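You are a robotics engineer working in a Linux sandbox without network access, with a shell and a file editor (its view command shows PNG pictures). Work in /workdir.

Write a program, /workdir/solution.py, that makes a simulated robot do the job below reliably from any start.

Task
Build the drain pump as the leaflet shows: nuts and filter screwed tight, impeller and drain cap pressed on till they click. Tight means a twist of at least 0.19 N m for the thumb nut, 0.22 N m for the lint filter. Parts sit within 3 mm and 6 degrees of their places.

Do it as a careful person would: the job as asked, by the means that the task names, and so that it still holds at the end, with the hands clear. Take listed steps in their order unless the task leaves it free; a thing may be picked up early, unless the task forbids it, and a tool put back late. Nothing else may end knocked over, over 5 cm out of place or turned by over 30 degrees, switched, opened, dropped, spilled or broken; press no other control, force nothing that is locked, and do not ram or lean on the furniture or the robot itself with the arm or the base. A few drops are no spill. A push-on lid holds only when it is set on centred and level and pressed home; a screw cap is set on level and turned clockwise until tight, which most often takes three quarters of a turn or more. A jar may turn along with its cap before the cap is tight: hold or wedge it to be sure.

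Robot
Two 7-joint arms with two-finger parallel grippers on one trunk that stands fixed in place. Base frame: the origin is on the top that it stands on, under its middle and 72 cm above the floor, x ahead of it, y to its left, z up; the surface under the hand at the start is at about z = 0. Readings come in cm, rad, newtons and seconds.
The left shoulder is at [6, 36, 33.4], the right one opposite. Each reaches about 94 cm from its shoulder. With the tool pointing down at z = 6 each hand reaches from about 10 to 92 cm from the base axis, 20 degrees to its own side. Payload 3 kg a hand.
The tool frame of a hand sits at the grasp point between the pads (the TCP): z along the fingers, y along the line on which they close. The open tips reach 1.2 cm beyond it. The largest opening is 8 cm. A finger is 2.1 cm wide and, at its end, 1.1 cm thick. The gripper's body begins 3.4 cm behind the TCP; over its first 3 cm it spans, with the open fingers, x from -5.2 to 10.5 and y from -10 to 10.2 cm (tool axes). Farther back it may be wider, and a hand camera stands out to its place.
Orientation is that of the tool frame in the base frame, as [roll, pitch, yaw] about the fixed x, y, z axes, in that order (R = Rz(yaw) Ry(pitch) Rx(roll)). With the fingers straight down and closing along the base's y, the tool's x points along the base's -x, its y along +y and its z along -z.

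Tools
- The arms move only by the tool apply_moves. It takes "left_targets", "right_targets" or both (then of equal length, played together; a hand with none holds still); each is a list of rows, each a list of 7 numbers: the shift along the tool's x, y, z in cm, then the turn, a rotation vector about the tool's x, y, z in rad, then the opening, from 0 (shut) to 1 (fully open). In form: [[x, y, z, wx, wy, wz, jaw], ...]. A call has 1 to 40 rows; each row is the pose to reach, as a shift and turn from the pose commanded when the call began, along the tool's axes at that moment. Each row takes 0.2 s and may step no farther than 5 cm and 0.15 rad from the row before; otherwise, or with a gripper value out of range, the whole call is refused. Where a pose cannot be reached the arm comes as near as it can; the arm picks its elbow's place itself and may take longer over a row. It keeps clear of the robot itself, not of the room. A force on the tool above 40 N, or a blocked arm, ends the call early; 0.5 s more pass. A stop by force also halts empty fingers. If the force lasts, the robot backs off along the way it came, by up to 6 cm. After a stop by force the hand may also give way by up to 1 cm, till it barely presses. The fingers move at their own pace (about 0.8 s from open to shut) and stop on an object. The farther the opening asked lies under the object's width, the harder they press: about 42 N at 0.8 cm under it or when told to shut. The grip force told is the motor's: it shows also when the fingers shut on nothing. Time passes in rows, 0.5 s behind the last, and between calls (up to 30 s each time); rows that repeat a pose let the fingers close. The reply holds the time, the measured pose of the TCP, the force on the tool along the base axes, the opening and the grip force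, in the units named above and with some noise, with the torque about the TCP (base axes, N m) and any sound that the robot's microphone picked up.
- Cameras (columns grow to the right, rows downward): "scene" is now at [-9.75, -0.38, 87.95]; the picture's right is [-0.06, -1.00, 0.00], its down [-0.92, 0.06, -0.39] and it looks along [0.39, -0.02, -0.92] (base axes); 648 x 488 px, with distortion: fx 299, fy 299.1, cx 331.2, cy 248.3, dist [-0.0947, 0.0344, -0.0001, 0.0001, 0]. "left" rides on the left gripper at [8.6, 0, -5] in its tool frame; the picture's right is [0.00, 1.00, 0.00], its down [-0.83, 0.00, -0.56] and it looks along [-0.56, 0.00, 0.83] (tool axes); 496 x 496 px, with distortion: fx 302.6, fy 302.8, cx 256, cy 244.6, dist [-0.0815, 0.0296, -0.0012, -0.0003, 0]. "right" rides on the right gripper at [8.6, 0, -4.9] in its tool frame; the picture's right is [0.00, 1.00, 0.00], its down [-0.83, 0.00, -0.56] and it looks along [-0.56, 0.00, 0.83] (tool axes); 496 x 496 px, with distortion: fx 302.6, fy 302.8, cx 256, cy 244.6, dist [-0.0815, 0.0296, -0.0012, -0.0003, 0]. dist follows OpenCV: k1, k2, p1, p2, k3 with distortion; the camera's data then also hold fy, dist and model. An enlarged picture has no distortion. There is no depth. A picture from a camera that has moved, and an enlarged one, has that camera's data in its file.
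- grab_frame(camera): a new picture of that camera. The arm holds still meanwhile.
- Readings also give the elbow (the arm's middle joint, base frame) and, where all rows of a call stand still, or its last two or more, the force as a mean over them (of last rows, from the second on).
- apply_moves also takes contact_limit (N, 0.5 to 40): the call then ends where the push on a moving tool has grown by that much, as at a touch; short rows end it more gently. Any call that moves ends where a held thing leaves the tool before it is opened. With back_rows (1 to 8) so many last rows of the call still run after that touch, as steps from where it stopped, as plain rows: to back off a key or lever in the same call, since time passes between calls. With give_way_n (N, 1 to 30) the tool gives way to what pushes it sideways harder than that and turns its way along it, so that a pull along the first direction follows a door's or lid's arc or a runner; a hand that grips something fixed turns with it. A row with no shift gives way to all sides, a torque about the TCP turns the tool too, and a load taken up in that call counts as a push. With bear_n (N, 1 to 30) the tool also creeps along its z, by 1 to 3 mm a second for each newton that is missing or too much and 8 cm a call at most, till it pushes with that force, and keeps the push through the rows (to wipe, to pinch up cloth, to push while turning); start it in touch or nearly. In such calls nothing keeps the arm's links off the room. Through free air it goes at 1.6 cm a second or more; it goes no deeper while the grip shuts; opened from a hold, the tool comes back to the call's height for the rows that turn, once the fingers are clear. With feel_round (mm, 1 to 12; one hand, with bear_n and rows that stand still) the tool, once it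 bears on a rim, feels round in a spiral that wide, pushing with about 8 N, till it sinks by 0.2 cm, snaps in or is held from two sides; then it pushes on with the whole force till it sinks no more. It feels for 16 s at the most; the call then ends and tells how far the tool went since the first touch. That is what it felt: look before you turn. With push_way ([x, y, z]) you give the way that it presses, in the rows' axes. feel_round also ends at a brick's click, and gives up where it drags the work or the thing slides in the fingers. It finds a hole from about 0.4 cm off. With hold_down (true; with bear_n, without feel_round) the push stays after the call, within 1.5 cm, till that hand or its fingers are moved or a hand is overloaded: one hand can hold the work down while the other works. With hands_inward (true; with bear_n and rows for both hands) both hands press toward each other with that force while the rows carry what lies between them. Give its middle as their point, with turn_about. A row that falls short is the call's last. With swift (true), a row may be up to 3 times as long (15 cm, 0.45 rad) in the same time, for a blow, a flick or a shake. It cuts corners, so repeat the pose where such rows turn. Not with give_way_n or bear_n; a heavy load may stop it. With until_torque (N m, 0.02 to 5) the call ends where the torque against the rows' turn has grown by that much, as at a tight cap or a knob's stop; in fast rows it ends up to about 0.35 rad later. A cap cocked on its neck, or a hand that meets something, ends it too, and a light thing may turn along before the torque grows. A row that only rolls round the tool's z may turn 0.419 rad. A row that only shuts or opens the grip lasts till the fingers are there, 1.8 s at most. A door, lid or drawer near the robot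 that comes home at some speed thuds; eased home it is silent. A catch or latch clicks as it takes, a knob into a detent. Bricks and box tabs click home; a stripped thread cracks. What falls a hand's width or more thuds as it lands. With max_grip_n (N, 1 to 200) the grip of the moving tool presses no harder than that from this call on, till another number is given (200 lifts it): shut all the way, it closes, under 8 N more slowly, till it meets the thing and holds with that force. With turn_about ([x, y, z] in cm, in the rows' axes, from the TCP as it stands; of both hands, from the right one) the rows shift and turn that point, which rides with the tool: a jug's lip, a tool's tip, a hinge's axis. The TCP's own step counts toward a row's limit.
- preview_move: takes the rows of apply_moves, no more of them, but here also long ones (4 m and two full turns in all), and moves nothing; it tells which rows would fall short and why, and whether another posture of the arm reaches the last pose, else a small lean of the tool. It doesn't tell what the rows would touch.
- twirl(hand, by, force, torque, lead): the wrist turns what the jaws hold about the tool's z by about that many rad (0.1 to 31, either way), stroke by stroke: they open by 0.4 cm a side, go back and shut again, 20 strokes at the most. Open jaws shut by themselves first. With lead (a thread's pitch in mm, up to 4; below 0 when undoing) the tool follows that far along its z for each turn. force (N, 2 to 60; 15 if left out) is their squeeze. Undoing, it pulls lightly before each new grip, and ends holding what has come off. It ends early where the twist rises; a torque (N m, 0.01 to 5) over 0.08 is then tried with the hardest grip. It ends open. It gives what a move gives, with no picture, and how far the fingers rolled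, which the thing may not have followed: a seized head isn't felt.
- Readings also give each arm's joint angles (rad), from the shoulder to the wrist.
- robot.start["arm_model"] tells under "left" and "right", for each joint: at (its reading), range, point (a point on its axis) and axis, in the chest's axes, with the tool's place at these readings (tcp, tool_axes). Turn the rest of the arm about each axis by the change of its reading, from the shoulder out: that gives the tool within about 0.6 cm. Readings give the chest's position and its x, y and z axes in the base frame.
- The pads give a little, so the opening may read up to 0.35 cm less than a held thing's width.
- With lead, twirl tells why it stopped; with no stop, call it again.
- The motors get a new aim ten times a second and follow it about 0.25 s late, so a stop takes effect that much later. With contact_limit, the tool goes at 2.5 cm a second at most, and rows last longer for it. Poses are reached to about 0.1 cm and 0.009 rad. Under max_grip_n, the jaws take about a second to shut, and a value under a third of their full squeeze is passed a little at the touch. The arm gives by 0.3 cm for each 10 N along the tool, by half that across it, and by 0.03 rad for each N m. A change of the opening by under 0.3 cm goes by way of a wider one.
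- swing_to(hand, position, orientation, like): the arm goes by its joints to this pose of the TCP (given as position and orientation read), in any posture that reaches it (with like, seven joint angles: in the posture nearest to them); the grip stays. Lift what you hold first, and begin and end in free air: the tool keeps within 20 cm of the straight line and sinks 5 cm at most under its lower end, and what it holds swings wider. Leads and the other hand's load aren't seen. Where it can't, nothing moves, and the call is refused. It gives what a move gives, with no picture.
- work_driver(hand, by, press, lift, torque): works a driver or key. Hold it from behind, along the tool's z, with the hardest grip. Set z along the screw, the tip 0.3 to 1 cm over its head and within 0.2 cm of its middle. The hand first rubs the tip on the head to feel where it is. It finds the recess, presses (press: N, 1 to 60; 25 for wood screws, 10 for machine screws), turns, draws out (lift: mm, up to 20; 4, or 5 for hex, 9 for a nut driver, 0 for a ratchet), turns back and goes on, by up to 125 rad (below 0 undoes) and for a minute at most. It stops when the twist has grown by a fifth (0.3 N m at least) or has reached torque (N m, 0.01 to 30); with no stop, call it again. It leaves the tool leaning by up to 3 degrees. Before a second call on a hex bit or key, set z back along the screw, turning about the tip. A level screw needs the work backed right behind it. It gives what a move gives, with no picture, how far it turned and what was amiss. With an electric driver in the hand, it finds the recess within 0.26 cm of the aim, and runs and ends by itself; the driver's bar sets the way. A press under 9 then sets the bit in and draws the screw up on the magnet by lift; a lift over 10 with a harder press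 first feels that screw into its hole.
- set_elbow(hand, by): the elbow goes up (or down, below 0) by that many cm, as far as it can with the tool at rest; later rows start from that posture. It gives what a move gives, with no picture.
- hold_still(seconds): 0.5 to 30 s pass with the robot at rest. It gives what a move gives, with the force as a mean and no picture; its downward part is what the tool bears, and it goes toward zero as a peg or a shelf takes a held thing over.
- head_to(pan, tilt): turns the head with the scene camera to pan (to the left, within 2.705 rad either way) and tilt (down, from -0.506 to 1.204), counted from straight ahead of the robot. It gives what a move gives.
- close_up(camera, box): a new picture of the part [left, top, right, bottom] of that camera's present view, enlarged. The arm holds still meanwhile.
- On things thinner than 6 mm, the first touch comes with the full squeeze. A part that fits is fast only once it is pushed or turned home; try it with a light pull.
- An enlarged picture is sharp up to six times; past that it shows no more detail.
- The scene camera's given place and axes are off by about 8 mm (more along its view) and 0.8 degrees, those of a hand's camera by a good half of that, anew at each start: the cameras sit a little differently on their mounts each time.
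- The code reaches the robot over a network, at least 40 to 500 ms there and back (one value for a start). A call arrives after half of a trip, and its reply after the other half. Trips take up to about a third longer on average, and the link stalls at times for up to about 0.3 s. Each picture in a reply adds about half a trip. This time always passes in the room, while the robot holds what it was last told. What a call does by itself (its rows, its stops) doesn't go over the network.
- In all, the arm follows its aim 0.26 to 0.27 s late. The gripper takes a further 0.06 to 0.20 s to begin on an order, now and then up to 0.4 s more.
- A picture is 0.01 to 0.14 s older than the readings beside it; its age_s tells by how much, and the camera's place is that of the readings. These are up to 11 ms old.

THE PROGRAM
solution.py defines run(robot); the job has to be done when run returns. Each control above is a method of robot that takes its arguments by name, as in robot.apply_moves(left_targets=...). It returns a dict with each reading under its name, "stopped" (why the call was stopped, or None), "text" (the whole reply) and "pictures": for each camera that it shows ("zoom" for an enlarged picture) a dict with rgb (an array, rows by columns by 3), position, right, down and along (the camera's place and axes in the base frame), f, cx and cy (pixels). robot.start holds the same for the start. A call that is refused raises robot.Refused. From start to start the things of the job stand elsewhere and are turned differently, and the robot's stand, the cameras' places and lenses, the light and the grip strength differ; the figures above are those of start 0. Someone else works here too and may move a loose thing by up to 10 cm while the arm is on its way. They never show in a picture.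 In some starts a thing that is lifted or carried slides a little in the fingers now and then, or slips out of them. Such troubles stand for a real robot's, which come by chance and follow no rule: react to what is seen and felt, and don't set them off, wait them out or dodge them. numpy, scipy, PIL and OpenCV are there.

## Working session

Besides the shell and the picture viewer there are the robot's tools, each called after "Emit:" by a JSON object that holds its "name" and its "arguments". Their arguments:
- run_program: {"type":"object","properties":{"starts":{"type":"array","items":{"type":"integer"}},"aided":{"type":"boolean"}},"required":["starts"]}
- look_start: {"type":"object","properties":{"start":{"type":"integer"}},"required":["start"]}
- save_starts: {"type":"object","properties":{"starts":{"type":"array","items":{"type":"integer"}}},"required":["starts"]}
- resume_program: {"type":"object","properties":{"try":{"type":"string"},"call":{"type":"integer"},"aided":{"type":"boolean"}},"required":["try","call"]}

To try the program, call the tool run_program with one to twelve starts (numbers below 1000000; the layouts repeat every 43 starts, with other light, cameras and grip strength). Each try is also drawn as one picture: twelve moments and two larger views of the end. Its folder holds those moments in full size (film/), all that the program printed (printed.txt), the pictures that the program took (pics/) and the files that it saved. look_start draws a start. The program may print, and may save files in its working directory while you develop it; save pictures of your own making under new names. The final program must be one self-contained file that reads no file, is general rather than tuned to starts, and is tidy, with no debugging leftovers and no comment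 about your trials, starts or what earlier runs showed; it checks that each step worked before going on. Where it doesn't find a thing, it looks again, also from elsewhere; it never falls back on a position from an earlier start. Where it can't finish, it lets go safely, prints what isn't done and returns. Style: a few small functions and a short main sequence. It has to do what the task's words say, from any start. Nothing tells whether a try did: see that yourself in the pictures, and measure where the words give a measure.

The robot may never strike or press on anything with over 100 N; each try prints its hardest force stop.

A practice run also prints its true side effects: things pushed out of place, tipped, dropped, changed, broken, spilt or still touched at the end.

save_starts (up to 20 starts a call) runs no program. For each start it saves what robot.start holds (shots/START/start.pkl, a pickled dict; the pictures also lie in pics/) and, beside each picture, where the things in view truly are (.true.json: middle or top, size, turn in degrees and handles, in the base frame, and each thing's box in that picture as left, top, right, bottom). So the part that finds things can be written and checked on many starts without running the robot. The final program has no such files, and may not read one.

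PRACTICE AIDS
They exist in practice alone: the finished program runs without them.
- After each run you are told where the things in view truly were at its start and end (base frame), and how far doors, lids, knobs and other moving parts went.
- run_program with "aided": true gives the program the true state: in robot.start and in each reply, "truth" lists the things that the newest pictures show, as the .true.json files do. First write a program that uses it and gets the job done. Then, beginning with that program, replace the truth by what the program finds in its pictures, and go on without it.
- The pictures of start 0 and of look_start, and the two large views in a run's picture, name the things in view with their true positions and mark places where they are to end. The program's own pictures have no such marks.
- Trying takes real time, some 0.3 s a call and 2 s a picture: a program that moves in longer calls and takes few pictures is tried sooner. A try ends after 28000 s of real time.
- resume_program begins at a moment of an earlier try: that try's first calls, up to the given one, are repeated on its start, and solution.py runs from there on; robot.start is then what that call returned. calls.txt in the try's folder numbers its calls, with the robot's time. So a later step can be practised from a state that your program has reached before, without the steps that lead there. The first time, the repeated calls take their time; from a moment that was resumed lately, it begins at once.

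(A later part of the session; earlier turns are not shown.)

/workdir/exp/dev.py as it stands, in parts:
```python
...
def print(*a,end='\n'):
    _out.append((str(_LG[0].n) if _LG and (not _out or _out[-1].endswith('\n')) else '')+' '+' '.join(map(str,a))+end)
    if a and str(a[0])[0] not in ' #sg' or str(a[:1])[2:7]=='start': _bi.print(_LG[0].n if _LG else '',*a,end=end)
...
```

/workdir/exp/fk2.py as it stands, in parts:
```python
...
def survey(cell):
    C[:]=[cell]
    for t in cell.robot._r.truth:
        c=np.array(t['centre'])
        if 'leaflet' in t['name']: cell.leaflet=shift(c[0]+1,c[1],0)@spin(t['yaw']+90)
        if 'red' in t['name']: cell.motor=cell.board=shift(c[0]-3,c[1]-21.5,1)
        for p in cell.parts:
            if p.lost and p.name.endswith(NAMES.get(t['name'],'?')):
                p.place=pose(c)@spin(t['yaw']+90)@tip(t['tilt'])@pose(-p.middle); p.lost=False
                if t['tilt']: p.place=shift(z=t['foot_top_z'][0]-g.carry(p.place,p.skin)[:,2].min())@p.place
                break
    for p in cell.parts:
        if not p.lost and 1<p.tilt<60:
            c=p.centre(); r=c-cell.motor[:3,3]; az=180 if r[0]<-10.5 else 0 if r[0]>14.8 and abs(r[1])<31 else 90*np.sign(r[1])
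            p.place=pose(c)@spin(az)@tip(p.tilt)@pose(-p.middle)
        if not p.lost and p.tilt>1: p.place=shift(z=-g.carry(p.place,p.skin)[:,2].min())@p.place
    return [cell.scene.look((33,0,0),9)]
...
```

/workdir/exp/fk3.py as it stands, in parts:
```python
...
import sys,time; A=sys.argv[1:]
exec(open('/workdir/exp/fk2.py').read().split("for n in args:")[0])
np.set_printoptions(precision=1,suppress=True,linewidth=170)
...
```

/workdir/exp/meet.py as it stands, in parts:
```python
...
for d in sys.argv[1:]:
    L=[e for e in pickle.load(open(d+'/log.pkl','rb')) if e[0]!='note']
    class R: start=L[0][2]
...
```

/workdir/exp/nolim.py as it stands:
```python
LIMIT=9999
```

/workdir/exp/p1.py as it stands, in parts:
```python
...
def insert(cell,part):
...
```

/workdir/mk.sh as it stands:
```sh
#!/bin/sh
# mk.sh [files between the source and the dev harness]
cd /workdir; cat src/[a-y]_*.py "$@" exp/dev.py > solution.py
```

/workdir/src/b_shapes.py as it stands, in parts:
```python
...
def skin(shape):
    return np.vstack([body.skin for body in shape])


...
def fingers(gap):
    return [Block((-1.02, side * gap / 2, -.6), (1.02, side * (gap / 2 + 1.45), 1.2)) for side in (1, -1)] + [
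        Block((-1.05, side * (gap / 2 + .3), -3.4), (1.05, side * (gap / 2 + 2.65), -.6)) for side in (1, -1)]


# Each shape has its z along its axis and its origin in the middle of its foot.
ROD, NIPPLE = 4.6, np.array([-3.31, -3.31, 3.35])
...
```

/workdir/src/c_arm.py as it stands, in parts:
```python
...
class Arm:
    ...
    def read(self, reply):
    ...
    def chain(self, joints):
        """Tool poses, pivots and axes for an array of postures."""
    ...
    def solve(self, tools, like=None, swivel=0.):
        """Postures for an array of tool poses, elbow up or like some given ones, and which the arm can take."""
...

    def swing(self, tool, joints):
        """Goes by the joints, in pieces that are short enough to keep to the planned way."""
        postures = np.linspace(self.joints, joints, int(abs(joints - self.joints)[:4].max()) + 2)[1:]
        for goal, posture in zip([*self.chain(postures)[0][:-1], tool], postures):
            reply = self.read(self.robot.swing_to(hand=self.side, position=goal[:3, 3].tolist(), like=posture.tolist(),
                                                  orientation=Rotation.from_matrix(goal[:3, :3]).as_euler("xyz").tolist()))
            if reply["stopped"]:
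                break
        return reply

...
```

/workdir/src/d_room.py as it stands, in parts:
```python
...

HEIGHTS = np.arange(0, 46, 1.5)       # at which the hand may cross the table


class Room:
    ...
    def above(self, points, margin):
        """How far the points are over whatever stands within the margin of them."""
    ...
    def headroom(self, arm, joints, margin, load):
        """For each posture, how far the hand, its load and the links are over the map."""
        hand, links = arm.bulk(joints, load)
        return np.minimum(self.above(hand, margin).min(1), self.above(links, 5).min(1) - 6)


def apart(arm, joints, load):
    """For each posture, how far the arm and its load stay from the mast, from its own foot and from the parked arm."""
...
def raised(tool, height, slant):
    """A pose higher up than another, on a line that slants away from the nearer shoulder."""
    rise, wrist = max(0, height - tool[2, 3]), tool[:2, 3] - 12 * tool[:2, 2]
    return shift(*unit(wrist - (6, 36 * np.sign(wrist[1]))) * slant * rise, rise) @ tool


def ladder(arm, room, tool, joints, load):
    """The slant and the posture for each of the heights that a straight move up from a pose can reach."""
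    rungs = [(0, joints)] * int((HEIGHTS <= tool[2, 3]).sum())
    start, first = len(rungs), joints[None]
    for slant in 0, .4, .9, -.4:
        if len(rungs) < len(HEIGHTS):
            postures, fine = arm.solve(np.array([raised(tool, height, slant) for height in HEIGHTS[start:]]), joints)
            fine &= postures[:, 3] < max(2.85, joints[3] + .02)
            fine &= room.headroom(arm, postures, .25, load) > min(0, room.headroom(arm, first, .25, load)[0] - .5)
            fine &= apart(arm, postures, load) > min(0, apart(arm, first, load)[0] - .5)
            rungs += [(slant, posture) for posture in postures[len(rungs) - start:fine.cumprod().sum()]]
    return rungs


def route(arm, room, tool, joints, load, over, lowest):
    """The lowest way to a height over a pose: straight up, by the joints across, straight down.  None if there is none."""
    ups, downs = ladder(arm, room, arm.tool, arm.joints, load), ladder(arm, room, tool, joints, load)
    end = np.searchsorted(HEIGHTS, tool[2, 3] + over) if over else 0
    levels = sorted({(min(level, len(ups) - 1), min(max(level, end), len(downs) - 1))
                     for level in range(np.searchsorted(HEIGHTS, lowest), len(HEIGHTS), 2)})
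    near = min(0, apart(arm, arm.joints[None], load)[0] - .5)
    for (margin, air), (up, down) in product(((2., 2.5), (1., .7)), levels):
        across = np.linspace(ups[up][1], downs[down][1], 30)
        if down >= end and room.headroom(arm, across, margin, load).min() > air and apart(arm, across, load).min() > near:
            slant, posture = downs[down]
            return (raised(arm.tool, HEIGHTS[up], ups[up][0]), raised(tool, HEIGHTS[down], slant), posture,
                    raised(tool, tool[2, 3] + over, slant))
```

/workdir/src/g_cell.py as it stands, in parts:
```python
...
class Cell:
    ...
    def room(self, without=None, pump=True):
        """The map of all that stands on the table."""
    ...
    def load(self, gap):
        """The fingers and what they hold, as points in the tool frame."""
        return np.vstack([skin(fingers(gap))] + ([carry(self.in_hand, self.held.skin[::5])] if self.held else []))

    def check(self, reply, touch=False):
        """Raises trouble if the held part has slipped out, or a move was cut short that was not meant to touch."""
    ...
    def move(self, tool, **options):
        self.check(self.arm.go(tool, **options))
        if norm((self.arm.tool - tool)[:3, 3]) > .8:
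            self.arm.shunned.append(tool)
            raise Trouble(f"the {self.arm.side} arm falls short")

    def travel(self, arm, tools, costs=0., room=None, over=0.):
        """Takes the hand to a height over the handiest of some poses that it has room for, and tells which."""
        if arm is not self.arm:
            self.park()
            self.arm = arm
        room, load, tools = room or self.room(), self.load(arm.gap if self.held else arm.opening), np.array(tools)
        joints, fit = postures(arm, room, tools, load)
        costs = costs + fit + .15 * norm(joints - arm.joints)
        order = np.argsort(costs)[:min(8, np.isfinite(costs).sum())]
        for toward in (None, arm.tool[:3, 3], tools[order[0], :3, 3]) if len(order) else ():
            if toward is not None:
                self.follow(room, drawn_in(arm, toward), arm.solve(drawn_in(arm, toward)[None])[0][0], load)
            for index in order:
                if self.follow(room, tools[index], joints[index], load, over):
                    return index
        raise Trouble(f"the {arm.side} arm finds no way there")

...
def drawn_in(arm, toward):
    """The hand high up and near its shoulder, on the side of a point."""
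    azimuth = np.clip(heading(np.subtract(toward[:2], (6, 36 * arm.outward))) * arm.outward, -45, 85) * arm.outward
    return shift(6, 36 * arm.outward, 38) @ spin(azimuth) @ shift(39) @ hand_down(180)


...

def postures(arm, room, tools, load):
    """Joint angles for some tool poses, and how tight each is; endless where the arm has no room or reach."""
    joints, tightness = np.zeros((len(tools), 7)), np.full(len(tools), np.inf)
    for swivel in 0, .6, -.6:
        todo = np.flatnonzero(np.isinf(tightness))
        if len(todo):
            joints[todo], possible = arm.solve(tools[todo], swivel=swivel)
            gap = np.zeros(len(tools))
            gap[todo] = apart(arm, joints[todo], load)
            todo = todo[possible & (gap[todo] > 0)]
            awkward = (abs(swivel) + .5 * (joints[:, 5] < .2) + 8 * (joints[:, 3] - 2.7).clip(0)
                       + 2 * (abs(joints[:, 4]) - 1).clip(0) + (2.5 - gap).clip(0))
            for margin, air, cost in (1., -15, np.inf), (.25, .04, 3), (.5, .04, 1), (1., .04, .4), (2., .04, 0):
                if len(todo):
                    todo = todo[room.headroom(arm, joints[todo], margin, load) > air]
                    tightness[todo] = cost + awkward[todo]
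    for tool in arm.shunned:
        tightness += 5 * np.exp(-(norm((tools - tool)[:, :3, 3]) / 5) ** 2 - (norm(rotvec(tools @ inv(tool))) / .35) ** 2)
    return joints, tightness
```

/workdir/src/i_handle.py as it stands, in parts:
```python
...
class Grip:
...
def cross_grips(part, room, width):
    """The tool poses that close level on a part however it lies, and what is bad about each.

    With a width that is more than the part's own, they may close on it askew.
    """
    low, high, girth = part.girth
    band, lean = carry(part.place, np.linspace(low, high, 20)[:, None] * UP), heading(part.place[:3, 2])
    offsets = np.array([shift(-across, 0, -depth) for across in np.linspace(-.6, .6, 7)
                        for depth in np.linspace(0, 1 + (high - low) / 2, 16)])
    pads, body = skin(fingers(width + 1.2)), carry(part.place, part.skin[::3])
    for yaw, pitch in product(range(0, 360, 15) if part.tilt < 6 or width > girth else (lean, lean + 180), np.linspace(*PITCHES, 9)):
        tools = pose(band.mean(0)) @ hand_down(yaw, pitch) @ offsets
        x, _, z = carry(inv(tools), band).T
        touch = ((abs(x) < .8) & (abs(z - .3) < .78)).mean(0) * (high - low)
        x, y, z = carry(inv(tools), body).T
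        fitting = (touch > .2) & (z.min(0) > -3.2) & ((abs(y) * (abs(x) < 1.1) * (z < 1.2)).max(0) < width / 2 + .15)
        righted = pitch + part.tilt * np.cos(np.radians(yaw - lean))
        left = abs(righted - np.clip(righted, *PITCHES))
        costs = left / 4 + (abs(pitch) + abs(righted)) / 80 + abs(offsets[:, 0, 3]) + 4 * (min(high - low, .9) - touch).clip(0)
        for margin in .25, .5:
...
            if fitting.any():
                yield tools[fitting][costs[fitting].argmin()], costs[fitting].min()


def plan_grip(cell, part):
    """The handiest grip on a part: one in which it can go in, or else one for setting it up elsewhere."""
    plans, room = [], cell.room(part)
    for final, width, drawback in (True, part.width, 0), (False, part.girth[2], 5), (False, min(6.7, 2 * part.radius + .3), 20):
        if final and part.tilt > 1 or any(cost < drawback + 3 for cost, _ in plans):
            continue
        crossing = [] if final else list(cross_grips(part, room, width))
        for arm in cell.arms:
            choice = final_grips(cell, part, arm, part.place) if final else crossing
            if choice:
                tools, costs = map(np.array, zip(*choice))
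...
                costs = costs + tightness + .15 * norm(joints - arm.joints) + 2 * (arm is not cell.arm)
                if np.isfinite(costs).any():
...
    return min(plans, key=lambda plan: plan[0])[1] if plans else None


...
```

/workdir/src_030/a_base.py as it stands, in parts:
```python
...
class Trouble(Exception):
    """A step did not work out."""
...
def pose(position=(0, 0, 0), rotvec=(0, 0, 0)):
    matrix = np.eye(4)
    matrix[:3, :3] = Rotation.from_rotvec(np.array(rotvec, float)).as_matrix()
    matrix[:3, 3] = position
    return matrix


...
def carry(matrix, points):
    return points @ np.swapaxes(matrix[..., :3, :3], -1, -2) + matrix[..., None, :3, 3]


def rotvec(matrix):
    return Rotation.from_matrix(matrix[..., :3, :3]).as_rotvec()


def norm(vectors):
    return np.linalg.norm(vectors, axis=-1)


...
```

```bash
cd /workdir; cat > exp/why.py <<'E'

_route=route; _seen=[]
def route(arm,room,tool,joints,load,over,lowest):
    w=_route(arm,room,tool,joints,load,over,lowest)
    if w is None and len(_seen)<60:
        ups, downs = ladder(arm, room, arm.tool, arm.joints, load), ladder(arm, room, tool, joints, load)
        ac=np.linspace(ups[-1][1],downs[-1][1],30); _seen.append(1)
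        def bad(t,q,L):
            o=[]
            for sl in 0,.4,.9:
                T=raised(t,HEIGHTS[min(len(L),len(HEIGHTS)-1)],sl); p,f=arm.solve(T[None],q); o.append('%d q4 %.2f h%.1f a%.1f'%(f[0],p[0,3],room.headroom(arm,p,.25,load)[0],apart(arm,p,load)[0]))
            return o
        print('NOROUTE',arm.side,arm.tool[:3,3],arm.joints,'->',tool[:3,3],joints,'over %.0f'%over,'ups',HEIGHTS[len(ups)-1],'downs',HEIGHTS[len(downs)-1],'head %.1f'%room.headroom(arm,ac,1.,load).min(),'apart %.1f'%apart(arm,ac,load).min(),apart(arm,ac,load).argmin(),bad(tool,joints,downs) if len(downs)<20 else '', bad(arm.tool,arm.joints,ups) if len(ups)<20 else '')
    return w
E
pkill -f fk2.py; ./mk.sh exp/nolim.py exp/why.py; export OMP_NUM_THREADS=1; (timeout 100 python3 -u exp/fk2.py 7 > /tmp/f1.txt 2>&1 &  timeout 100 python3 -u exp/fk2.py 0 > /tmp/f2.txt 2>&1; wait); head -14 /tmp/f1.txt | cut -c1-420;  head -10 /tmp/f2.txt | cut -c1-420
```

```text
layout 7
23 NOROUTE left [25.5 -3.  28. ] [ 1.11 -0.27  0.    2.51 -0.    0.9  -3.34] -> [-25.82  67.82  20.  ] [-2.36 -0.08  0.    2.54 -0.    0.67  0.  ] over 0 ups 45.0 downs 45.0 head -50.6 apart 3.8 0  
45 NOROUTE right [ 17.97 -10.66  18.6 ] [ 1.12 -0.37 -0.01  2.83  0.03  1.02  0.05] -> [ 15.8  -14.4    4.17] [1.12 0.14 0.01 2.86 0.06 0.64 0.02] over 7 ups 45.0 downs 6.0 head -4.7 apart 2.2 25 ['1 q4 2.88 h3.5 a2.7', '1 q4 2.84 h-3.2 a2.4', '1 q4 2.79 h-5.2 a2.2'] 
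48 NOROUTE right [33.58 -8.42 38.  ] [ 0.79 -0.52 -0.    2.46  0.    1.2   0.  ] -> [ 15.8  -14.4    4.17] [1.12 0.14 0.01 2.86 0.06 0.64 0.02] over 7 ups 45.0 downs 6.0 head -4.9 apart 2.6 29 ['1 q4 2.88 h3.5 a2.7', '1 q4 2.84 h-3.2 a2.4', '1 q4 2.79 h-5.2 a2.2'] 
49 NOROUTE right [33.58 -8.42 38.  ] [ 0.79 -0.52 -0.    2.46  0.    1.2   0.  ] -> [ 15.8  -14.4    4.17] [1.12 0.14 0.01 2.86 0.06 0.64 0.02] over 7 ups 45.0 downs 6.0 head -4.9 apart 2.6 29 ['1 q4 2.88 h3.5 a2.7', '1 q4 2.84 h-3.2 a2.4', '1 q4 2.79 h-5.2 a2.2'] 
49 Trying again: the right arm finds no way there
58 NOROUTE right [ 19.15 -14.1   18.99] [ 0.56 -0.62  0.44  2.98  0.49  1.01 -2.82] -> [ 16.16 -14.9    4.18] [ 0.96  0.11  0.07  2.93  0.63  0.56 -3.  ] over 7 ups 45.0 downs 4.5 head -4.4 apart 4.6 29 ['1 q4 2.95 h2.2 a4.2', '1 q4 2.93 h-3.0 a4.7', '1 q4 2.90 h-3.1 a5.4'] 
61 NOROUTE right [33.58 -8.42 38.  ] [ 0.79 -0.52 -0.    2.46  0.    1.2   0.  ] -> [ 16.16 -14.9    4.18] [ 0.96  0.11  0.07  2.93  0.63  0.56 -3.  ] over 7 ups 45.0 downs 4.5 head -6.5 apart 4.6 29 ['1 q4 2.95 h2.2 a4.2', '1 q4 2.93 h-3.0 a4.7', '1 q4 2.90 h-3.1 a5.4'] 
62 NOROUTE right [33.58 -8.42 38.  ] [ 0.79 -0.52 -0.    2.46  0.    1.2   0.  ] -> [ 16.16 -14.9    4.18] [ 0.96  0.11  0.07  2.93  0.63  0.56 -3.  ] over 7 ups 45.0 downs 4.5 head -6.5 apart 4.6 29 ['1 q4 2.95 h2.2 a4.2', '1 q4 2.93 h-3.0 a4.7', '1 q4 2.90 h-3.1 a5.4'] 
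62 Trying again: the right arm finds no way there
70 NOROUTE right [ 20.36 -13.77  18.6 ] [ 0.93 -0.47 -0.06  2.93  0.21  0.98  0.48] -> [ 16.18 -14.89   4.17] [0.94 0.12 0.07 2.92 0.63 0.58 0.14] over 7 ups 45.0 downs 4.5 head -5.3 apart 4.9 29 ['1 q4 2.94 h2.0 a4.5', '1 q4 2.92 h-3.2 a5.0', '1 q4 2.89 h-3.2 a5.7'] 
73 NOROUTE right [33.58 -8.42 38.  ] [ 0.79 -0.52 -0.    2.46  0.    1.2   0.  ] -> [ 16.18 -14.89   4.17] [0.94 0.12 0.07 2.92 0.63 0.58 0.14] over 7 ups 45.0 downs 4.5 head -6.7 apart 4.9 29 ['1 q4 2.94 h2.0 a4.5', '1 q4 2.92 h-3.2 a5.0', '1 q4 2.89 h-3.2 a5.7'] 
74 NOROUTE right [33.58 -8.42 38.  ] [ 0.79 -0.52 -0.    2.46  0.    1.2   0.  ] -> [ 16.18 -14.89   4.17] [0.94 0.12 0.07 2.92 0.63 0.58 0.14] over 7 ups 45.0 downs 4.5 head -6.7 apart 4.9 29 ['1 q4 2.94 h2.0 a4.5', '1 q4 2.92 h-3.2 a5.0', '1 q4 2.89 h-3.2 a5.7'] 
74 Trying again: the right arm finds no way there
layout 0
44 NOROUTE left [16.56 11.96 17.99] [ 1.12 -0.51 -0.05  2.98  0.15  0.9  -2.69] -> [13.98 13.9   3.18] [ 1.02  0.15  0.1   2.93  1.02  0.5  -3.02] over 7 ups 45.0 downs 6.0 head -7.9 apart 4.0 29 ['0 q4 3.01 h5.6 a2.7', '1 q4 2.96 h5.0 a4.0', '1 q4 2.90 h-1.6 a5.6'] 
47 NOROUTE left [33.58  8.42 38.  ] [ 0.79 -0.52 -0.    2.46  0.    1.2   0.  ] -> [13.98 13.9   3.18] [ 1.02  0.15  0.1   2.93  1.02  0.5  -3.02] over 7 ups 45.0 downs 6.0 head -4.7 apart 4.0 29 ['0 q4 3.01 h5.6 a2.7', '1 q4 2.96 h5.0 a4.0', '1 q4 2.90 h-1.6 a5.6'] 
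48 NOROUTE left [33.58  8.42 38.  ] [ 0.79 -0.52 -0.    2.46  0.    1.2   0.  ] -> [13.98 13.9   3.18] [ 1.02  0.15  0.1   2.93  1.02  0.5  -3.02] over 7 ups 45.0 downs 6.0 head -4.7 apart 4.0 29 ['0 q4 3.01 h5.6 a2.7', '1 q4 2.96 h5.0 a4.0', '1 q4 2.90 h-1.6 a5.6'] 
48 Trying again: the left arm finds no way there
56 NOROUTE left [18.16 12.57 17.6 ] [ 1.03 -0.45 -0.07  2.95  0.25  0.92  0.54] -> [14.01 13.9   3.17] [1.   0.16 0.1  2.93 1.   0.52 0.12] over 7 ups 45.0 downs 6.0 head -3.1 apart 4.2 29 ['0 q4 3.00 h5.6 a2.9', '1 q4 2.95 h4.5 a4.2', '1 q4 2.89 h-3.2 a5.8'] 
59 NOROUTE left [33.58  8.42 38.  ] [ 0.79 -0.52 -0.    2.46  0.    1.2   0.  ] -> [14.01 13.9   3.17] [1.   0.16 0.1  2.93 1.   0.52 0.12] over 7 ups 45.0 downs 6.0 head -3.9 apart 4.2 29 ['0 q4 3.00 h5.6 a2.9', '1 q4 2.95 h4.5 a4.2', '1 q4 2.89 h-3.2 a5.8'] 
60 NOROUTE left [33.58  8.42 38.  ] [ 0.79 -0.52 -0.    2.46  0.    1.2   0.  ] -> [14.01 13.9   3.17] [1.   0.16 0.1  2.93 1.   0.52 0.12] over 7 ups 45.0 downs 6.0 head -3.9 apart 4.2 29 ['0 q4 3.00 h5.6 a2.9', '1 q4 2.95 h4.5 a4.2', '1 q4 2.89 h-3.2 a5.8'] 
60 Trying again: the left arm finds no way there
70 NOROUTE right [-25.82 -67.82  20.  ] [-2.36 -0.08  0.    2.54 -0.    0.67  0.  ] -> [18.33 13.9  17.6 ] [1.2  0.19 0.05 2.25 0.43 0.86 0.94] over 0 ups 45.0 downs 45.0 head -53.2 apart 2.8 29  
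```

```bash
cd /workdir; python3 - <<'E'
import sys,pickle,glob; sys.path.insert(0,'/workdir/exp'); from sub import sub
for d in sorted(glob.glob('runs/030_*')):
    S=[e[1][2] for e in pickle.load(open(d+'/log.pkl','rb')) if e[0]=='note' and e[1][0]=='state'][0]; print((S['leaflet'][:2,3]-S['motor'][:2,3]).round(1),end=' ')
sub('d_room.py',("max(2.85, joints[3] + .02)","max(2.95, joints[3] + .02)"),
("near = min(0, apart(arm, arm.joints[None], load)[0] - .5)","near = min(0, apart(arm, np.array([arm.joints, joints]), load).min() - .5)"))
sub('g_cell.py',('''            todo = todo[possible & (gap[todo] > 0)]
            awkward = (abs(swivel) + .5 * (joints[:, 5] < .2) + 8 * (joints[:, 3] - 2.7).clip(0)
                       + 2 * (abs(joints[:, 4]) - 1).clip(0) + (2.5 - gap).clip(0))
''','''            todo, reach = todo[possible & (gap[todo] > -2.5)], norm((arm.chain(joints)[1][:, 5] - arm.pivots[0])[:, :2])
            awkward = (abs(swivel) + .5 * (joints[:, 5] < .2) + 2 * (abs(joints[:, 4]) - 1).clip(0)
                       + .3 * (31 - reach).clip(0) + (25 - reach).clip(0) + (2 - gap).clip(0) + 8 * (-gap).clip(0))
'''),
("todo = np.flatnonzero(np.isinf(tightness))\n        if len(todo):\n            joints[todo], possible","todo = np.flatnonzero(np.isinf(tightness))\n        if len(todo):\n            joints[todo], possible"))
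sub('i_handle.py',('''                joints, tightness = postures(arm, room, tools, skin(fingers(width + 1.2)))
''','''                joints, tightness = postures(arm, room, tools, load)
'''),
('''        crossing = [] if final else list(cross_grips(part, room, width))
''','''        crossing, load = [] if final else list(cross_grips(part, room, width)), skin(fingers(width + 1.2))
'''),
('''                if np.isfinite(costs).any():
                    plans.append((costs.min() + drawback, Grip(arm, tools[costs.argmin()], width, final)))
''','''                for index in np.argsort(costs)[:min(10, np.isfinite(costs).sum())]:
                    if len(ladder(arm, room, tools[index], joints[index], load)) > len(HEIGHTS) / 2:
                        plans.append((costs[index] + drawback, Grip(arm, tools[index], width, final)))
                        break
'''))
E
sed -i 's/cell.leaflet=shift(c\[0\]+1,c\[1\],0)/cell.leaflet=shift(c[0]+1,c[1],0)/' exp/fk2.py
./mk.sh exp/nolim.py exp/why.py; export OMP_NUM_THREADS=1; (timeout 500 python3 -u exp/fk3.py 0 40 > /tmp/f1.txt 2>&1 &  timeout 500 python3 -u exp/fk3.py 40 80 > /tmp/f2.txt 2>&1; wait); cat /tmp/f1.txt /tmp/f2.txt | grep -c ' ok '; cat /tmp/f1.txt /tmp/f2.txt | grep -v ' ok ' | cut -c1-330 | head -40
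```

```text
[32. -9.] [ 31.1 -10.1] [ 28.7 -13.9] [27.2 -0.2] [28.7 -0.3] [30.1 -6.1] [31.6 -6.7] [32.1  4.8] 23
11 NOROUTE left [-25.8  67.8  20. ] [-2.4 -0.1  0.   2.5 -0.   0.7 -0. ] -> [ 47.9 -23.4  16.2] [1.  0.7 0.  1.4 0.  1.  0.2] over 0 ups 45.0 downs 45.0 head -53.7 apart 15.2 29  
11 NOROUTE left [-25.8  67.8  20. ] [-2.4 -0.1  0.   2.5 -0.   0.7 -0. ] -> [ 47.9 -23.4  16.2] [ 1.   0.7  0.   1.4  0.   1.  -0.1] over 0 ups 45.0 downs 45.0 head -54.2 apart 15.2 29  
11 NOROUTE left [-25.8  67.8  20. ] [-2.4 -0.1  0.   2.5 -0.   0.7 -0. ] -> [ 45.1 -20.7  15.7] [ 1.   0.5 -0.   1.9 -0.1  0.5  0.2] over 0 ups 45.0 downs 45.0 head -54.8 apart 12.2 29  
11 NOROUTE left [-25.8  67.8  20. ] [-2.4 -0.1  0.   2.5 -0.   0.7 -0. ] -> [ 47.9 -23.4  16.2] [1.  0.7 0.  1.4 0.  1.  0.4] over 0 ups 45.0 downs 45.0 head -53.7 apart 15.2 29  
11 NOROUTE left [-25.8  67.8  20. ] [-2.4 -0.1  0.   2.5 -0.   0.7 -0. ] -> [ 45.9 -20.1  15.7] [ 0.9  0.5  0.   1.9  0.   0.5 -0.1] over 0 ups 45.0 downs 45.0 head -54.8 apart 13.4 29  
11 NOROUTE left [-25.8  67.8  20. ] [-2.4 -0.1  0.   2.5 -0.   0.7 -0. ] -> [ 47.9 -23.4  16.2] [ 1.   0.7  0.   1.4  0.   1.  -0.4] over 0 ups 45.0 downs 45.0 head -54.2 apart 15.2 29  
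11 NOROUTE left [-25.8  67.8  20. ] [-2.4 -0.1  0.   2.5 -0.   0.7 -0. ] -> [ 44.5 -21.5  15.7] [ 1.1  0.6 -0.1  1.8 -0.2  0.5  0.6] over 0 ups 45.0 downs 45.0 head -54.7 apart 11.3 29  
11 NOROUTE left [-25.8  67.8  20. ] [-2.4 -0.1  0.   2.5 -0.   0.7 -0. ] -> [ 47.9 -23.4  16.2] [1.  0.7 0.  1.4 0.  1.  0.7] over 0 ups 45.0 downs 45.0 head -53.7 apart 15.2 29  
13 NOROUTE left [ 9.4 74.9 38. ] [-1.5 -0.5  0.   2.5 -0.   1.2  0. ] -> [ 47.9 -23.4  16.2] [1.  0.7 0.  1.4 0.  1.  0.2] over 0 ups 45.0 downs 45.0 head -52.5 apart 15.2 29  
13 NOROUTE left [ 9.4 74.9 38. ] [-1.5 -0.5  0.   2.5 -0.   1.2  0. ] -> [ 47.9 -23.4  16.2] [ 1.   0.7  0.   1.4  0.   1.  -0.1] over 0 ups 45.0 downs 45.0 head -53.1 apart 15.2 29  
13 NOROUTE left [ 9.4 74.9 38. ] [-1.5 -0.5  0.   2.5 -0.   1.2  0. ] -> [ 45.1 -20.7  15.7] [ 1.   0.5 -0.   1.9 -0.1  0.5  0.2] over 0 ups 45.0 downs 45.0 head -53.7 apart 12.2 29  
13 NOROUTE left [ 9.4 74.9 38. ] [-1.5 -0.5  0.   2.5 -0.   1.2  0. ] -> [ 47.9 -23.4  16.2] [1.  0.7 0.  1.4 0.  1.  0.4] over 0 ups 45.0 downs 45.0 head -52.5 apart 15.2 29  
13 NOROUTE left [ 9.4 74.9 38. ] [-1.5 -0.5  0.   2.5 -0.   1.2  0. ] -> [ 45.9 -20.1  15.7] [ 0.9  0.5  0.   1.9  0.   0.5 -0.1] over 0 ups 45.0 downs 45.0 head -54.0 apart 13.4 29  
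13 NOROUTE left [ 9.4 74.9 38. ] [-1.5 -0.5  0.   2.5 -0.   1.2  0. ] -> [ 47.9 -23.4  16.2] [ 1.   0.7  0.   1.4  0.   1.  -0.4] over 0 ups 45.0 downs 45.0 head -53.1 apart 15.2 29  
13 NOROUTE left [ 9.4 74.9 38. ] [-1.5 -0.5  0.   2.5 -0.   1.2  0. ] -> [ 44.5 -21.5  15.7] [ 1.1  0.6 -0.1  1.8 -0.2  0.5  0.6] over 0 ups 45.0 downs 45.0 head -53.5 apart 11.3 29  
13 NOROUTE left [ 9.4 74.9 38. ] [-1.5 -0.5  0.   2.5 -0.   1.2  0. ] -> [ 47.9 -23.4  16.2] [1.  0.7 0.  1.4 0.  1.  0.7] over 0 ups 45.0 downs 45.0 head -51.9 apart 15.2 29  
24 NOROUTE right [ 51.4 -30.3   9.2] [-0.4  0.3  0.3  2.7 -0.6 -0.3 -0.1] -> [ 44.  -44.5   6.8] [-0.4  0.2  0.1  2.6  0.8  0.6 -2.6] over 2 ups 22.5 downs 45.0 head -77.8 apart 10.9 3  ['1 q4 2.75 h17.3 a9.1', '0 q4 2.82 h11.6 a6.7', '1 q4 2.33 h-81.7 a15.7']
24 NOROUTE right [ 51.4 -30.3   9.2] [-0.4  0.3  0.3  2.7 -0.6 -0.3 -0.1] -> [ 44.1 -44.5   6.8] [-0.4  0.3  0.1  2.5  0.6  0.7 -2.7] over 2 ups 22.5 downs 45.0 head -77.9 apart 11.1 1  ['1 q4 2.75 h17.3 a9.1', '0 q4 2.82 h11.6 a6.7', '1 q4 2.33 h-81.7 a15.7']
54 NOROUTE right [30.4 11.8 15.1] [ 1.1  0.3 -0.   2.1 -0.1  0.9 -3.4] -> [-25.8 -67.8  20. ] [-2.4 -0.1 -0.   2.5  0.   0.7  0. ] over 0 ups 45.0 downs 45.0 head -51.5 apart 6.7 0  
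11 NOROUTE right [-25.8 -67.8  20. ] [-2.4 -0.1  0.   2.5 -0.   0.7  0. ] -> [30.5 32.4 16. ] [0.9 0.9 0.2 1.2 0.5 1.2 1.1] over 0 ups 45.0 downs 45.0 head -53.9 apart 9.7 29  
11 NOROUTE right [-25.8 -67.8  20. ] [-2.4 -0.1  0.   2.5 -0.   0.7  0. ] -> [29.5 30.1 16. ] [0.9 0.7 0.2 1.6 0.7 1.  1.2] over 0 ups 45.0 downs 45.0 head -55.9 apart 9.2 29  
11 NOROUTE right [-25.8 -67.8  20. ] [-2.4 -0.1  0.   2.5 -0.   0.7  0. ] -> [26.3 34.9 18.6] [1.1 0.8 0.1 1.2 0.3 1.3 1.1] over 0 ups 45.0 downs 33.0 head -62.8 apart 5.7 29  
11 NOROUTE right [-25.8 -67.8  20. ] [-2.4 -0.1  0.   2.5 -0.   0.7  0. ] -> [28.  28.1 16. ] [0.9 0.6 0.3 1.8 0.9 0.7 1.2] over 0 ups 45.0 downs 45.0 head -54.8 apart 8.4 29  
11 NOROUTE right [-25.8 -67.8  20. ] [-2.4 -0.1  0.   2.5 -0.   0.7  0. ] -> [26.1 36.2 18.6] [1.2 1.  0.1 0.9 0.2 1.5 0.9] over 0 ups 45.0 downs 24.0 head -69.9 apart 0.4 29 ['1 q4 0.71 h22.8 a-1.2', '0 q4 0.36 h21.0 a1.1', '0 q4 0.63 h23.4 a4.4'] 
11 NOROUTE right [-25.8 -67.8  20. ] [-2.4 -0.1  0.   2.5 -0.   0.7  0. ] -> [26.1 33.6 18.6] [1.1 0.7 0.1 1.4 0.3 1.1 1.3] over 0 ups 45.0 downs 40.5 head -57.0 apart 10.5 29  
11 NOROUTE right [-25.8 -67.8  20. ] [-2.4 -0.1  0.   2.5 -0.   0.7  0. ] -> [26.  26.5 16. ] [0.9 0.5 0.3 2.  1.1 0.5 1.3] over 0 ups 45.0 downs 45.0 head -54.6 apart 6.9 29  
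11 NOROUTE right [-25.8 -67.8  20. ] [-2.4 -0.1  0.   2.5 -0.   0.7  0. ] -> [23.7 25.6 16. ] [1.  0.4 0.3 2.1 1.4 0.2 1.3] over 0 ups 45.0 downs 45.0 head -54.6 apart 9.6 29  
13 NOROUTE right [  9.4 -74.9  38. ] [-1.5 -0.5  0.   2.5 -0.   1.2 -0. ] -> [30.5 32.4 16. ] [0.9 0.9 0.2 1.2 0.5 1.2 1.1] over 0 ups 45.0 downs 45.0 head -51.7 apart 9.7 29  
13 NOROUTE right [  9.4 -74.9  38. ] [-1.5 -0.5  0.   2.5 -0.   1.2 -0. ] -> [29.5 30.1 16. ] [0.9 0.7 0.2 1.6 0.7 1.  1.2] over 0 ups 45.0 downs 45.0 head -53.2 apart 9.2 29  
13 NOROUTE right [  9.4 -74.9  38. ] [-1.5 -0.5  0.   2.5 -0.   1.2 -0. ] -> [26.3 34.9 18.6] [1.1 0.8 0.1 1.2 0.3 1.3 1.1] over 0 ups 45.0 downs 33.0 head -60.0 apart 5.7 29  
13 NOROUTE right [  9.4 -74.9  38. ] [-1.5 -0.5  0.   2.5 -0.   1.2 -0. ] -> [28.  28.1 16. ] [0.9 0.6 0.3 1.8 0.9 0.7 1.2] over 0 ups 45.0 downs 45.0 head -53.6 apart 8.4 29  
13 NOROUTE right [  9.4 -74.9  38. ] [-1.5 -0.5  0.   2.5 -0.   1.2 -0. ] -> [26.1 36.2 18.6] [1.2 1.  0.1 0.9 0.2 1.5 0.9] over 0 ups 45.0 downs 24.0 head -65.9 apart 0.4 29 ['1 q4 0.71 h22.8 a-1.2', '0 q4 0.36 h21.0 a1.1', '0 q4 0.63 h23.4 a4.4'] 
13 NOROUTE right [  9.4 -74.9  38. ] [-1.5 -0.5  0.   2.5 -0.   1.2 -0. ] -> [26.1 33.6 18.6] [1.1 0.7 0.1 1.4 0.3 1.1 1.3] over 0 ups 45.0 downs 40.5 head -54.5 apart 10.5 29  
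13 NOROUTE right [  9.4 -74.9  38. ] [-1.5 -0.5  0.   2.5 -0.   1.2 -0. ] -> [26.  26.5 16. ] [0.9 0.5 0.3 2.  1.1 0.5 1.3] over 0 ups 45.0 downs 45.0 head -53.7 apart 6.9 29  
13 NOROUTE right [  9.4 -74.9  38. ] [-1.5 -0.5  0.   2.5 -0.   1.2 -0. ] -> [23.7 25.6 16. ] [1.  0.4 0.3 2.1 1.4 0.2 1.3] over 0 ups 45.0 downs 45.0 head -49.7 apart 9.6 29  
29 NOROUTE right [21.8 34.7  5.8] [1.  1.1 0.3 1.3 0.7 1.1 1. ] -> [ 40.6 -34.2   2.4] [-0.1  0.5  0.   2.3  0.2  1.2  0.1] over 2 ups 37.5 downs 45.0 head -51.2 apart 12.4 0  
29 NOROUTE right [21.8 34.7  5.8] [1.  1.1 0.3 1.3 0.7 1.1 1. ] -> [ 40.6 -34.    2.4] [0.  0.5 0.  2.3 0.  1.2 0. ] over 2 ups 37.5 downs 45.0 head -50.7 apart 12.4 0  
29 NOROUTE right [21.8 34.7  5.8] [1.  1.1 0.3 1.3 0.7 1.1 1. ] -> [ 40.5 -34.3   2.4] [-0.2  0.5  0.1  2.3  0.3  1.1  0.2] over 2 ups 37.5 downs 45.0 head -52.7 apart 12.4 0  
29 NOROUTE right [21.8 34.7  5.8] [1.  1.1 0.3 1.3 0.7 1.1 1. ] -> [ 40.6 -33.8   2.4] [ 0.1  0.5 -0.   2.3 -0.1  1.2 -0.1] over 2 ups 37.5 downs 45.0 head -46.9 apart 12.4 0  
29 NOROUTE right [21.8 34.7  5.8] [1.  1.1 0.3 1.3 0.7 1.1 1. ] -> [ 40.4 -34.4   2.4] [-0.3  0.5  0.1  2.4  0.5  1.   0.2] over 2 ups 37.5 downs 45.0 head -52.9 apart 12.4 0  
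```

```bash
cd /workdir; python3 - <<'E'
import sys,re; sys.path.insert(0,'/workdir/exp'); from sub import sub
s=open('src/d_room.py').read(); s=s[:s.index('def route(')]+'''def drawn_in(joints):
    """A posture with the hand high up and near the shoulder, on the side to which another posture reaches."""
    return np.array([np.clip(joints[0] + joints[2], -1.6, .8), -.52, 0, 2.46, 0, 1.2, joints[6]])


def route(arm, room, tool, joints, load, over, lowest):
    """The lowest way to a height over a pose: straight up, through some postures across, and straight down."""
    def clear(up, down, vias, margin, air):
        corners = np.array([ups[up][1], *vias, downs[down][1]])
        way = np.vstack(np.linspace(corners[:-1], corners[1:], 30))
        return down >= end and room.headroom(arm, way, margin, load).min() > air and apart(arm, way, load).min() > near

    ups, downs = ladder(arm, room, arm.tool, arm.joints, load), ladder(arm, room, tool, joints, load)
    end = np.searchsorted(HEIGHTS, tool[2, 3] + over) if over else 0
    near = min(0, apart(arm, np.array([arm.joints, joints]), load).min() - .5)
    levels = sorted({(min(level, len(ups) - 1), min(max(level, end), len(downs) - 1))
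                     for level in range(np.searchsorted(HEIGHTS, lowest), len(HEIGHTS), 2)})
    leave, arrive = drawn_in(arm.joints), drawn_in(joints)
    for vias in [], [arrive], [leave], [leave, arrive]:
        if any(clear(*level, vias, 1., .7) for level in levels[::-3]):
            for (margin, air), (up, down) in product(((2., 2.5), (1., .7)), levels):
                if clear(up, down, vias, margin, air):
                    slant, posture = downs[down]
                    return (raised(arm.tool, HEIGHTS[up], ups[up][0]), [*vias, posture],
                            raised(tool, HEIGHTS[down], slant), raised(tool, tool[2, 3] + over, slant))
'''
open('src/d_room.py','w').write(s)
s=open('src/g_cell.py').read()
a,b=s.index('        order = np.argsort(costs)'),s.index('def postures(')
s=s[:a]+'''        lowest = 12 * any(part.lost for part in self.parts)
        for index in np.argsort(costs)[:min(12, np.isfinite(costs).sum())]:
            if way := route(arm, room, tools[index], joints[index], load, over, lowest):
                try:
                    self.follow(*way)
                    return index
                except self.robot.Refused:
                    arm.shunned.append(tools[index])
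        raise Trouble(f"the {arm.side} arm finds no way there")

    def follow(self, up, postures, across, end):
        arm = self.arm
        if up[2, 3] > arm.tool[2, 3] + .1 or not self.held and abs(arm.gap - arm.opening) > .5:
            self.move(up)
        for posture in postures[:-1]:
            self.check(arm.swing(posture))
        if abs(postures[-1] - arm.joints).max() > .3:
            self.check(arm.swing(postures[-1], across))
        elif across[2, 3] > end[2, 3] + .1:
            self.move(across)
        self.move(end, hold=1)

    def clear_the_view(self):
        for arm in self.arms:
            self.arm = arm
            self.move(pose((42, arm.tool[1, 3], 40), rotvec(arm.tool)), step=4.5)
            for posture in drawn_in(arm.joints), PARKED:
                self.check(arm.swing(posture))
        self.arm = None

    def park(self):
        if self.arm:
            self.travel(self.arm, self.arm.chain(PARKED[None])[0])
        self.arm = None


'''+s[b:]
open('src/g_cell.py','w').write(s)
sub('d_room.py',("# at which the hand may cross the table\n","# at which the hand may cross the table\nPARKED = np.array([-2.36, -.08, 0, 2.54, 0, .67, 0])      # pointing back, which turns the shoulder's bulges away from the work\n"))
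sub('c_arm.py',('''    def swing(self, tool, joints):''','''    def swing(self, joints, tool=None):'''),
('''        for goal, posture in zip([*self.chain(postures)[0][:-1], tool], postures):
''','''        goals = self.chain(postures)[0]
        for goal, posture in zip(goals if tool is None else [*goals[:-1], tool], postures):
'''))
E
sed -i 's/w=_route(arm,room,tool,joints,load,over,lowest)/w=_route(arm,room,tool,joints,load,over,lowest)/; s/len(_seen)<60/not (_seen and norm((_seen[-1]-tool)[:3,3])<8)/; s/_seen.append(1)/_seen.append(tool)/' exp/why.py
./mk.sh exp/nolim.py exp/why.py; export OMP_NUM_THREADS=1; (timeout 500 python3 -u exp/fk3.py 0 40 > /tmp/f1.txt 2>&1 &  timeout 60 python3 -m cProfile -s cumtime exp/fk3.py 40 44 > /tmp/f2.txt 2>&1; wait); cat /tmp/f1.txt | grep -c ' ok '; cat /tmp/f1.txt | grep -v ' ok ' | cut -c1-330 | head -20; head -32 /tmp/f2.txt | cut -c1-130
```

```text
15
25 NOROUTE right [ 51.4 -30.3   9.2] [-0.4  0.3  0.3  2.7 -0.6 -0.3 -0.1] -> [ 44.  -44.5   6.8] [-0.4  0.2  0.1  2.6  0.8  0.6 -2.6] over 2 ups 22.5 downs 45.0 head -77.8 apart 10.9 3  ['1 q4 2.75 h17.3 a9.1', '0 q4 2.82 h11.6 a6.7', '1 q4 2.33 h-81.7 a15.7']
6 FAIL there is no room for the fingers at the housing housing [38.2 10.2] rel [ 7.7 13.2] r41 t 90 az-120 0 10s 24s []
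40 ok green seal [ 25.1 -20.8] rel [ -5.4 -12.8] r24 t 0 az-78 1 42s 5s 
41 ok drain cap [ 44.  -46.4] rel [ 13.5 -28.4] r39 t 0 az-100 2 85s 25s 
```

```bash
cd /workdir; cut -c1-110 /tmp/f1.txt; export OMP_NUM_THREADS=1;  timeout 200 python3 -m cProfile -s tottime exp/fk3.py 41 42 2>&1 | head -24 | cut -c1-130; timeout 200 python3 -m cProfile -s cumtime exp/fk3.py 41 42 2>&1 | grep solution.py | head -16 | cut -c1-130; uptime; ps aux | grep python | head
```

```text
0 ok right nut [ 47.9 -23.4] rel [ 17.4 -35.4] r44 t 0 az-30 1 43s 4s 
25 NOROUTE right [ 51.4 -30.3   9.2] [-0.4  0.3  0.3  2.7 -0.6 -0.3 -0.1] -> [ 44.  -44.5   6.8] [-0.4  0.2  0
1 ok housing [ 51.9 -30. ] rel [ 26.4 -27. ] r46 t 0 az0 2 63s 40s 
2 ok shaft seal [13.4 -5.1] rel [-17.1 -17.1] r32 t 0 az170 2 66s 29s 
3 ok rotor [21.2 34.9] rel [-9.3 22.9] r15 t 0 az-11 2 73s 17s 
4 ok drain cap [ 18.4 -24.8] rel [-12.1  -6.8] r17 t 180 az171 3 114s 38s 
5 ok green seal [49.6  8.2] rel [19.1 26.2] r52 t 0 az-90 2 70s 53s 
6 FAIL there is no room for the fingers at the housing housing [38.2 10.2] rel [ 7.7 13.2] r41 t 90 az-120 0 1
7 ok left nut [23.  -6.6] rel [ -7.5 -18.6] r34 t 0 az123 1 38s 3s 
8 ok impeller [ 14.9 -49.5] rel [-15.6 -31.5] r16 t 0 az78 2 60s 20s 
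9 ok filter [23.3  4.8] rel [-7.2  7.8] r36 t 180 az0 3 111s 21s 
10 ok drain cap [18.4 42.2] rel [-12.1  30.2] r14 t 180 az-101 3 87s 25s 
11 ok bearing [16.6 46.1] rel [-13.9  34.1] r15 t 55 az-10 3 85s 27s 
12 ok shaft seal [15.9 22.1] rel [-14.6  30.1] r17 t 90 az-79 2 65s 8s 
13 ok filter [26.6 24.1] rel [-3.9 12.1] r24 t 74 az105 2 72s 10s 
14 ok filter [26.5 27.4] rel [-4.  15.4] r22 t 0 az0 2 69s 26s 
15 ok right nut [47.3 16.2] rel [16.8  4.2] r46 t 70 az90 3 89s 25s 
41 ok drain cap [ 44.  -46.4] rel [ 13.5 -28.4] r39 t 0 az-100 2 85s 28s 
         1787777 function calls (1770522 primitive calls) in 30.175 seconds

   Ordered by: internal time

   ncalls  tottime  percall  cumtime  percall filename:lineno(function)
     6435    6.671    0.001    6.728    0.001 solution.py:55(carry)
     1493    5.551    0.004   10.126    0.007 solution.py:385(above)
     8375    2.231    0.000    2.231    0.000 _methods.py:98(_clip)
     1493    1.935    0.001    3.298    0.002 solution.py:179(lookup)
    39595    1.469    0.000    1.469    0.000 {method 'reduce' of 'numpy.ufunc' objects}
     2606    1.399    0.001    2.069    0.001 solution.py:276(chain)
       90    1.273    0.014    1.273    0.014 {dilate}
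       23    0.761    0.033    0.761    0.033 {method 'at' of 'numpy.ufunc' objects}
     2036    0.534    0.000    1.532    0.001 solution.py:59(rotvec)
      137    0.522    0.004    4.956    0.036 solution.py:299(solve)
      866    0.431    0.000   12.651    0.015 solution.py:1115(cross_grips)
    19713    0.397    0.000    0.397    0.000 {method 'astype' of 'numpy.ndarray' objects}
     2929    0.385    0.000    0.494    0.000 _linalg.py:557(inv)
     7957    0.382    0.000    1.480    0.000 _linalg.py:2623(norm)
     1115    0.357    0.000    0.397    0.000 _linalg.py:1689(svd)
      176    0.300    0.002    3.343    0.019 solution.py:400(apart)
     1918    0.253    0.000    0.331    0.000 _linalg.py:382(solve)
     5624    0.208    0.000    0.226    0.000 shape_base.py:380(stack)
        1    0.000    0.000   24.869   24.869 solution.py:1285(pick_up)
        2    0.001    0.000   23.484   11.742 solution.py:1203(approach)
        4    0.008    0.002   20.294    5.074 solution.py:1140(plan_grip)
        2    0.001    0.000   13.586    6.793 solution.py:1160(examine)
      866    0.509    0.001   12.392    0.014 solution.py:1115(cross_grips)
     1493    4.114    0.003    9.261    0.006 solution.py:385(above)
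       27    0.033    0.001    8.482    0.314 solution.py:824(postures)
     6435    6.801    0.001    6.861    0.001 solution.py:55(carry)
      8/7    0.001    0.000    5.182    0.740 solution.py:780(travel)
      137    0.504    0.004    4.789    0.035 solution.py:299(solve)
      311    0.010    0.000    4.679    0.015 solution.py:394(headroom)
     1493    2.242    0.002    3.859    0.003 solution.py:179(lookup)
        8    0.000    0.000    2.897    0.362 solution.py:1567(route)
        8    0.002    0.000    2.897    0.362 solution.py:437(route)
      176    0.303    0.002    2.872    0.016 solution.py:400(apart)
       20    0.008    0.000    2.185    0.109 solution.py:418(ladder)
 17:50:52 up  1:33,  0 users,  load average: 0.98, 1.13, 1.30
agent     2176  0.0  0.0   4320  2660 ?        S    17:50   0:00 grep python
```

```bash
cd /workdir; python3 - <<'E'
import sys,re; sys.path.insert(0,'/workdir/exp'); from sub import sub
sub('b_shapes.py',('''# Each shape has its z''','''def finger_points(gap):
    return np.vstack([body.lines[:, 0] for body in fingers(gap)])


# Each shape has its z'''))
for f in 'g_cell.py','i_handle.py':
    s=open('src/'+f).read(); s=re.sub(r'skin\(fingers\(([^()]*)\)\)',r'finger_points(\1)',s); open('src/'+f,'w').write(s)
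sub('i_handle.py',("carry(part.place, part.skin[::3])","carry(part.place, part.skin[::len(part.skin) // 200])"),
('''        for margin in .25, .5:
            fitting[fitting] = room.above(carry(tools[fitting], pads), margin).min(1) > .08
            if fitting.any():
                yield tools[fitting][costs[fitting].argmin()], costs[fitting].min()
''','''        tools, costs = tools[fitting], costs[fitting]
        points = carry(tools, pads)
        for margin, tightness in (.5, 0), (.25, 1):
            clear = room.above(points, margin).min(1, initial=1) > .08
            if clear.any():
                yield tools[clear][costs[clear].argmin()], costs[clear].min() + tightness
                break
'''))
E
grep -n "finger_points" src/*.py | cut -c1-140
./mk.sh exp/nolim.py exp/why.py; export OMP_NUM_THREADS=1; (timeout 560 python3 -u exp/fk3.py 16 80 > /tmp/f1.txt 2>&1 &  timeout 560 python3 -u exp/fk3.py 80 160 > /tmp/f2.txt 2>&1; wait); cat /tmp/f1.txt /tmp/f2.txt | grep -c ' ok '; cat /tmp/f1.txt /tmp/f2.txt | grep -v ' ok ' | cut -c1-330 | head -40
```

```text
src/b_shapes.py:135:def finger_points(gap):
src/g_cell.py:51:        return np.vstack([finger_points(gap)] + ([carry(self.in_hand, self.held.skin[::5])] if self.held else []))
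src/i_handle.py:32:    room, load = cell.room(part, pump=False), finger_points(part.width)
src/i_handle.py:49:    pads, body = finger_points(width + 1.2), carry(part.place, part.skin[::len(part.skin) // 200])
src/i_handle.py:74:        crossing, load = [] if final else list(cross_grips(part, room, width)), finger_points(width + 1.2)
55
16 FAIL the left nut does not stand up left nut [11.9 25.5] rel [-13.6  28.5] r12 t 180 az-26 6 148s 53s ['right cross 165', 'right cross -60', 'right cross -60', 'right cross -60', 'right cross -60', 'right cross -60']
18 FAIL there is no room for the fingers at the red seal red seal [28.6 27. ] rel [-1.9 15. ] r24 t 0 az0 0 8s 31s []
19 FAIL there is no room for the fingers at the red seal red seal [33.5  5.6] rel [ 3.  13.6] r41 t 0 az0 0 9s 30s []
22 FAIL there is no room for the fingers at the red seal red seal [53.5 38.7] rel [23.  26.7] r48 t 0 az0 0 7s 30s []
33 FAIL there is no room for the fingers at the red seal red seal [26.4 31.5] rel [-4.1 19.5] r21 t 0 az0 0 7s 29s []
42 FAIL there is no room for the fingers at the green seal green seal [53.  21.8] rel [27.5 19.8] r49 t 0 az0 0 11s 19s []
43 FAIL the right nut does not stand up right nut [20.7 16.1] rel [-4.8 19.1] r25 t 180 az-26 6 142s 53s ['right cross 90', 'right cross -60', 'right cross -60', 'right cross -60', 'right cross -60', 'right cross -60']
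81 FAIL there is no room for the fingers at the red seal red seal [25.2 16.9] rel [-0.3 14.9] r27 t 0 az0 0 9s 31s []
83 FAIL the impeller does not stand up impeller [12.9 21.8] rel [-17.6   9.8] r16 t 0 az134 6 110s 56s ['right cross -30', 'right cross -45', 'right cross -45', 'right cross -45', 'right cross -45', 'right cross -45']
89 FAIL the left nut does not stand up left nut [23.8 50.4] rel [-6.7 38.4] r23 t 180 az170 6 125s 63s ['left cross -105', 'left cross 180', 'left cross -135', 'left cross -135', 'left cross -135', 'left cross -135']
90 FAIL there is no room for the fingers at the red seal red seal [16.4 -2.8] rel [-14.1  15.2] r35 t 0 az0 0 11s 27s []
114 FAIL there is no room for the fingers at the green seal green seal [24.6 49.7] rel [-5.9 37.7] r23 t 0 az0 0 7s 20s []
```

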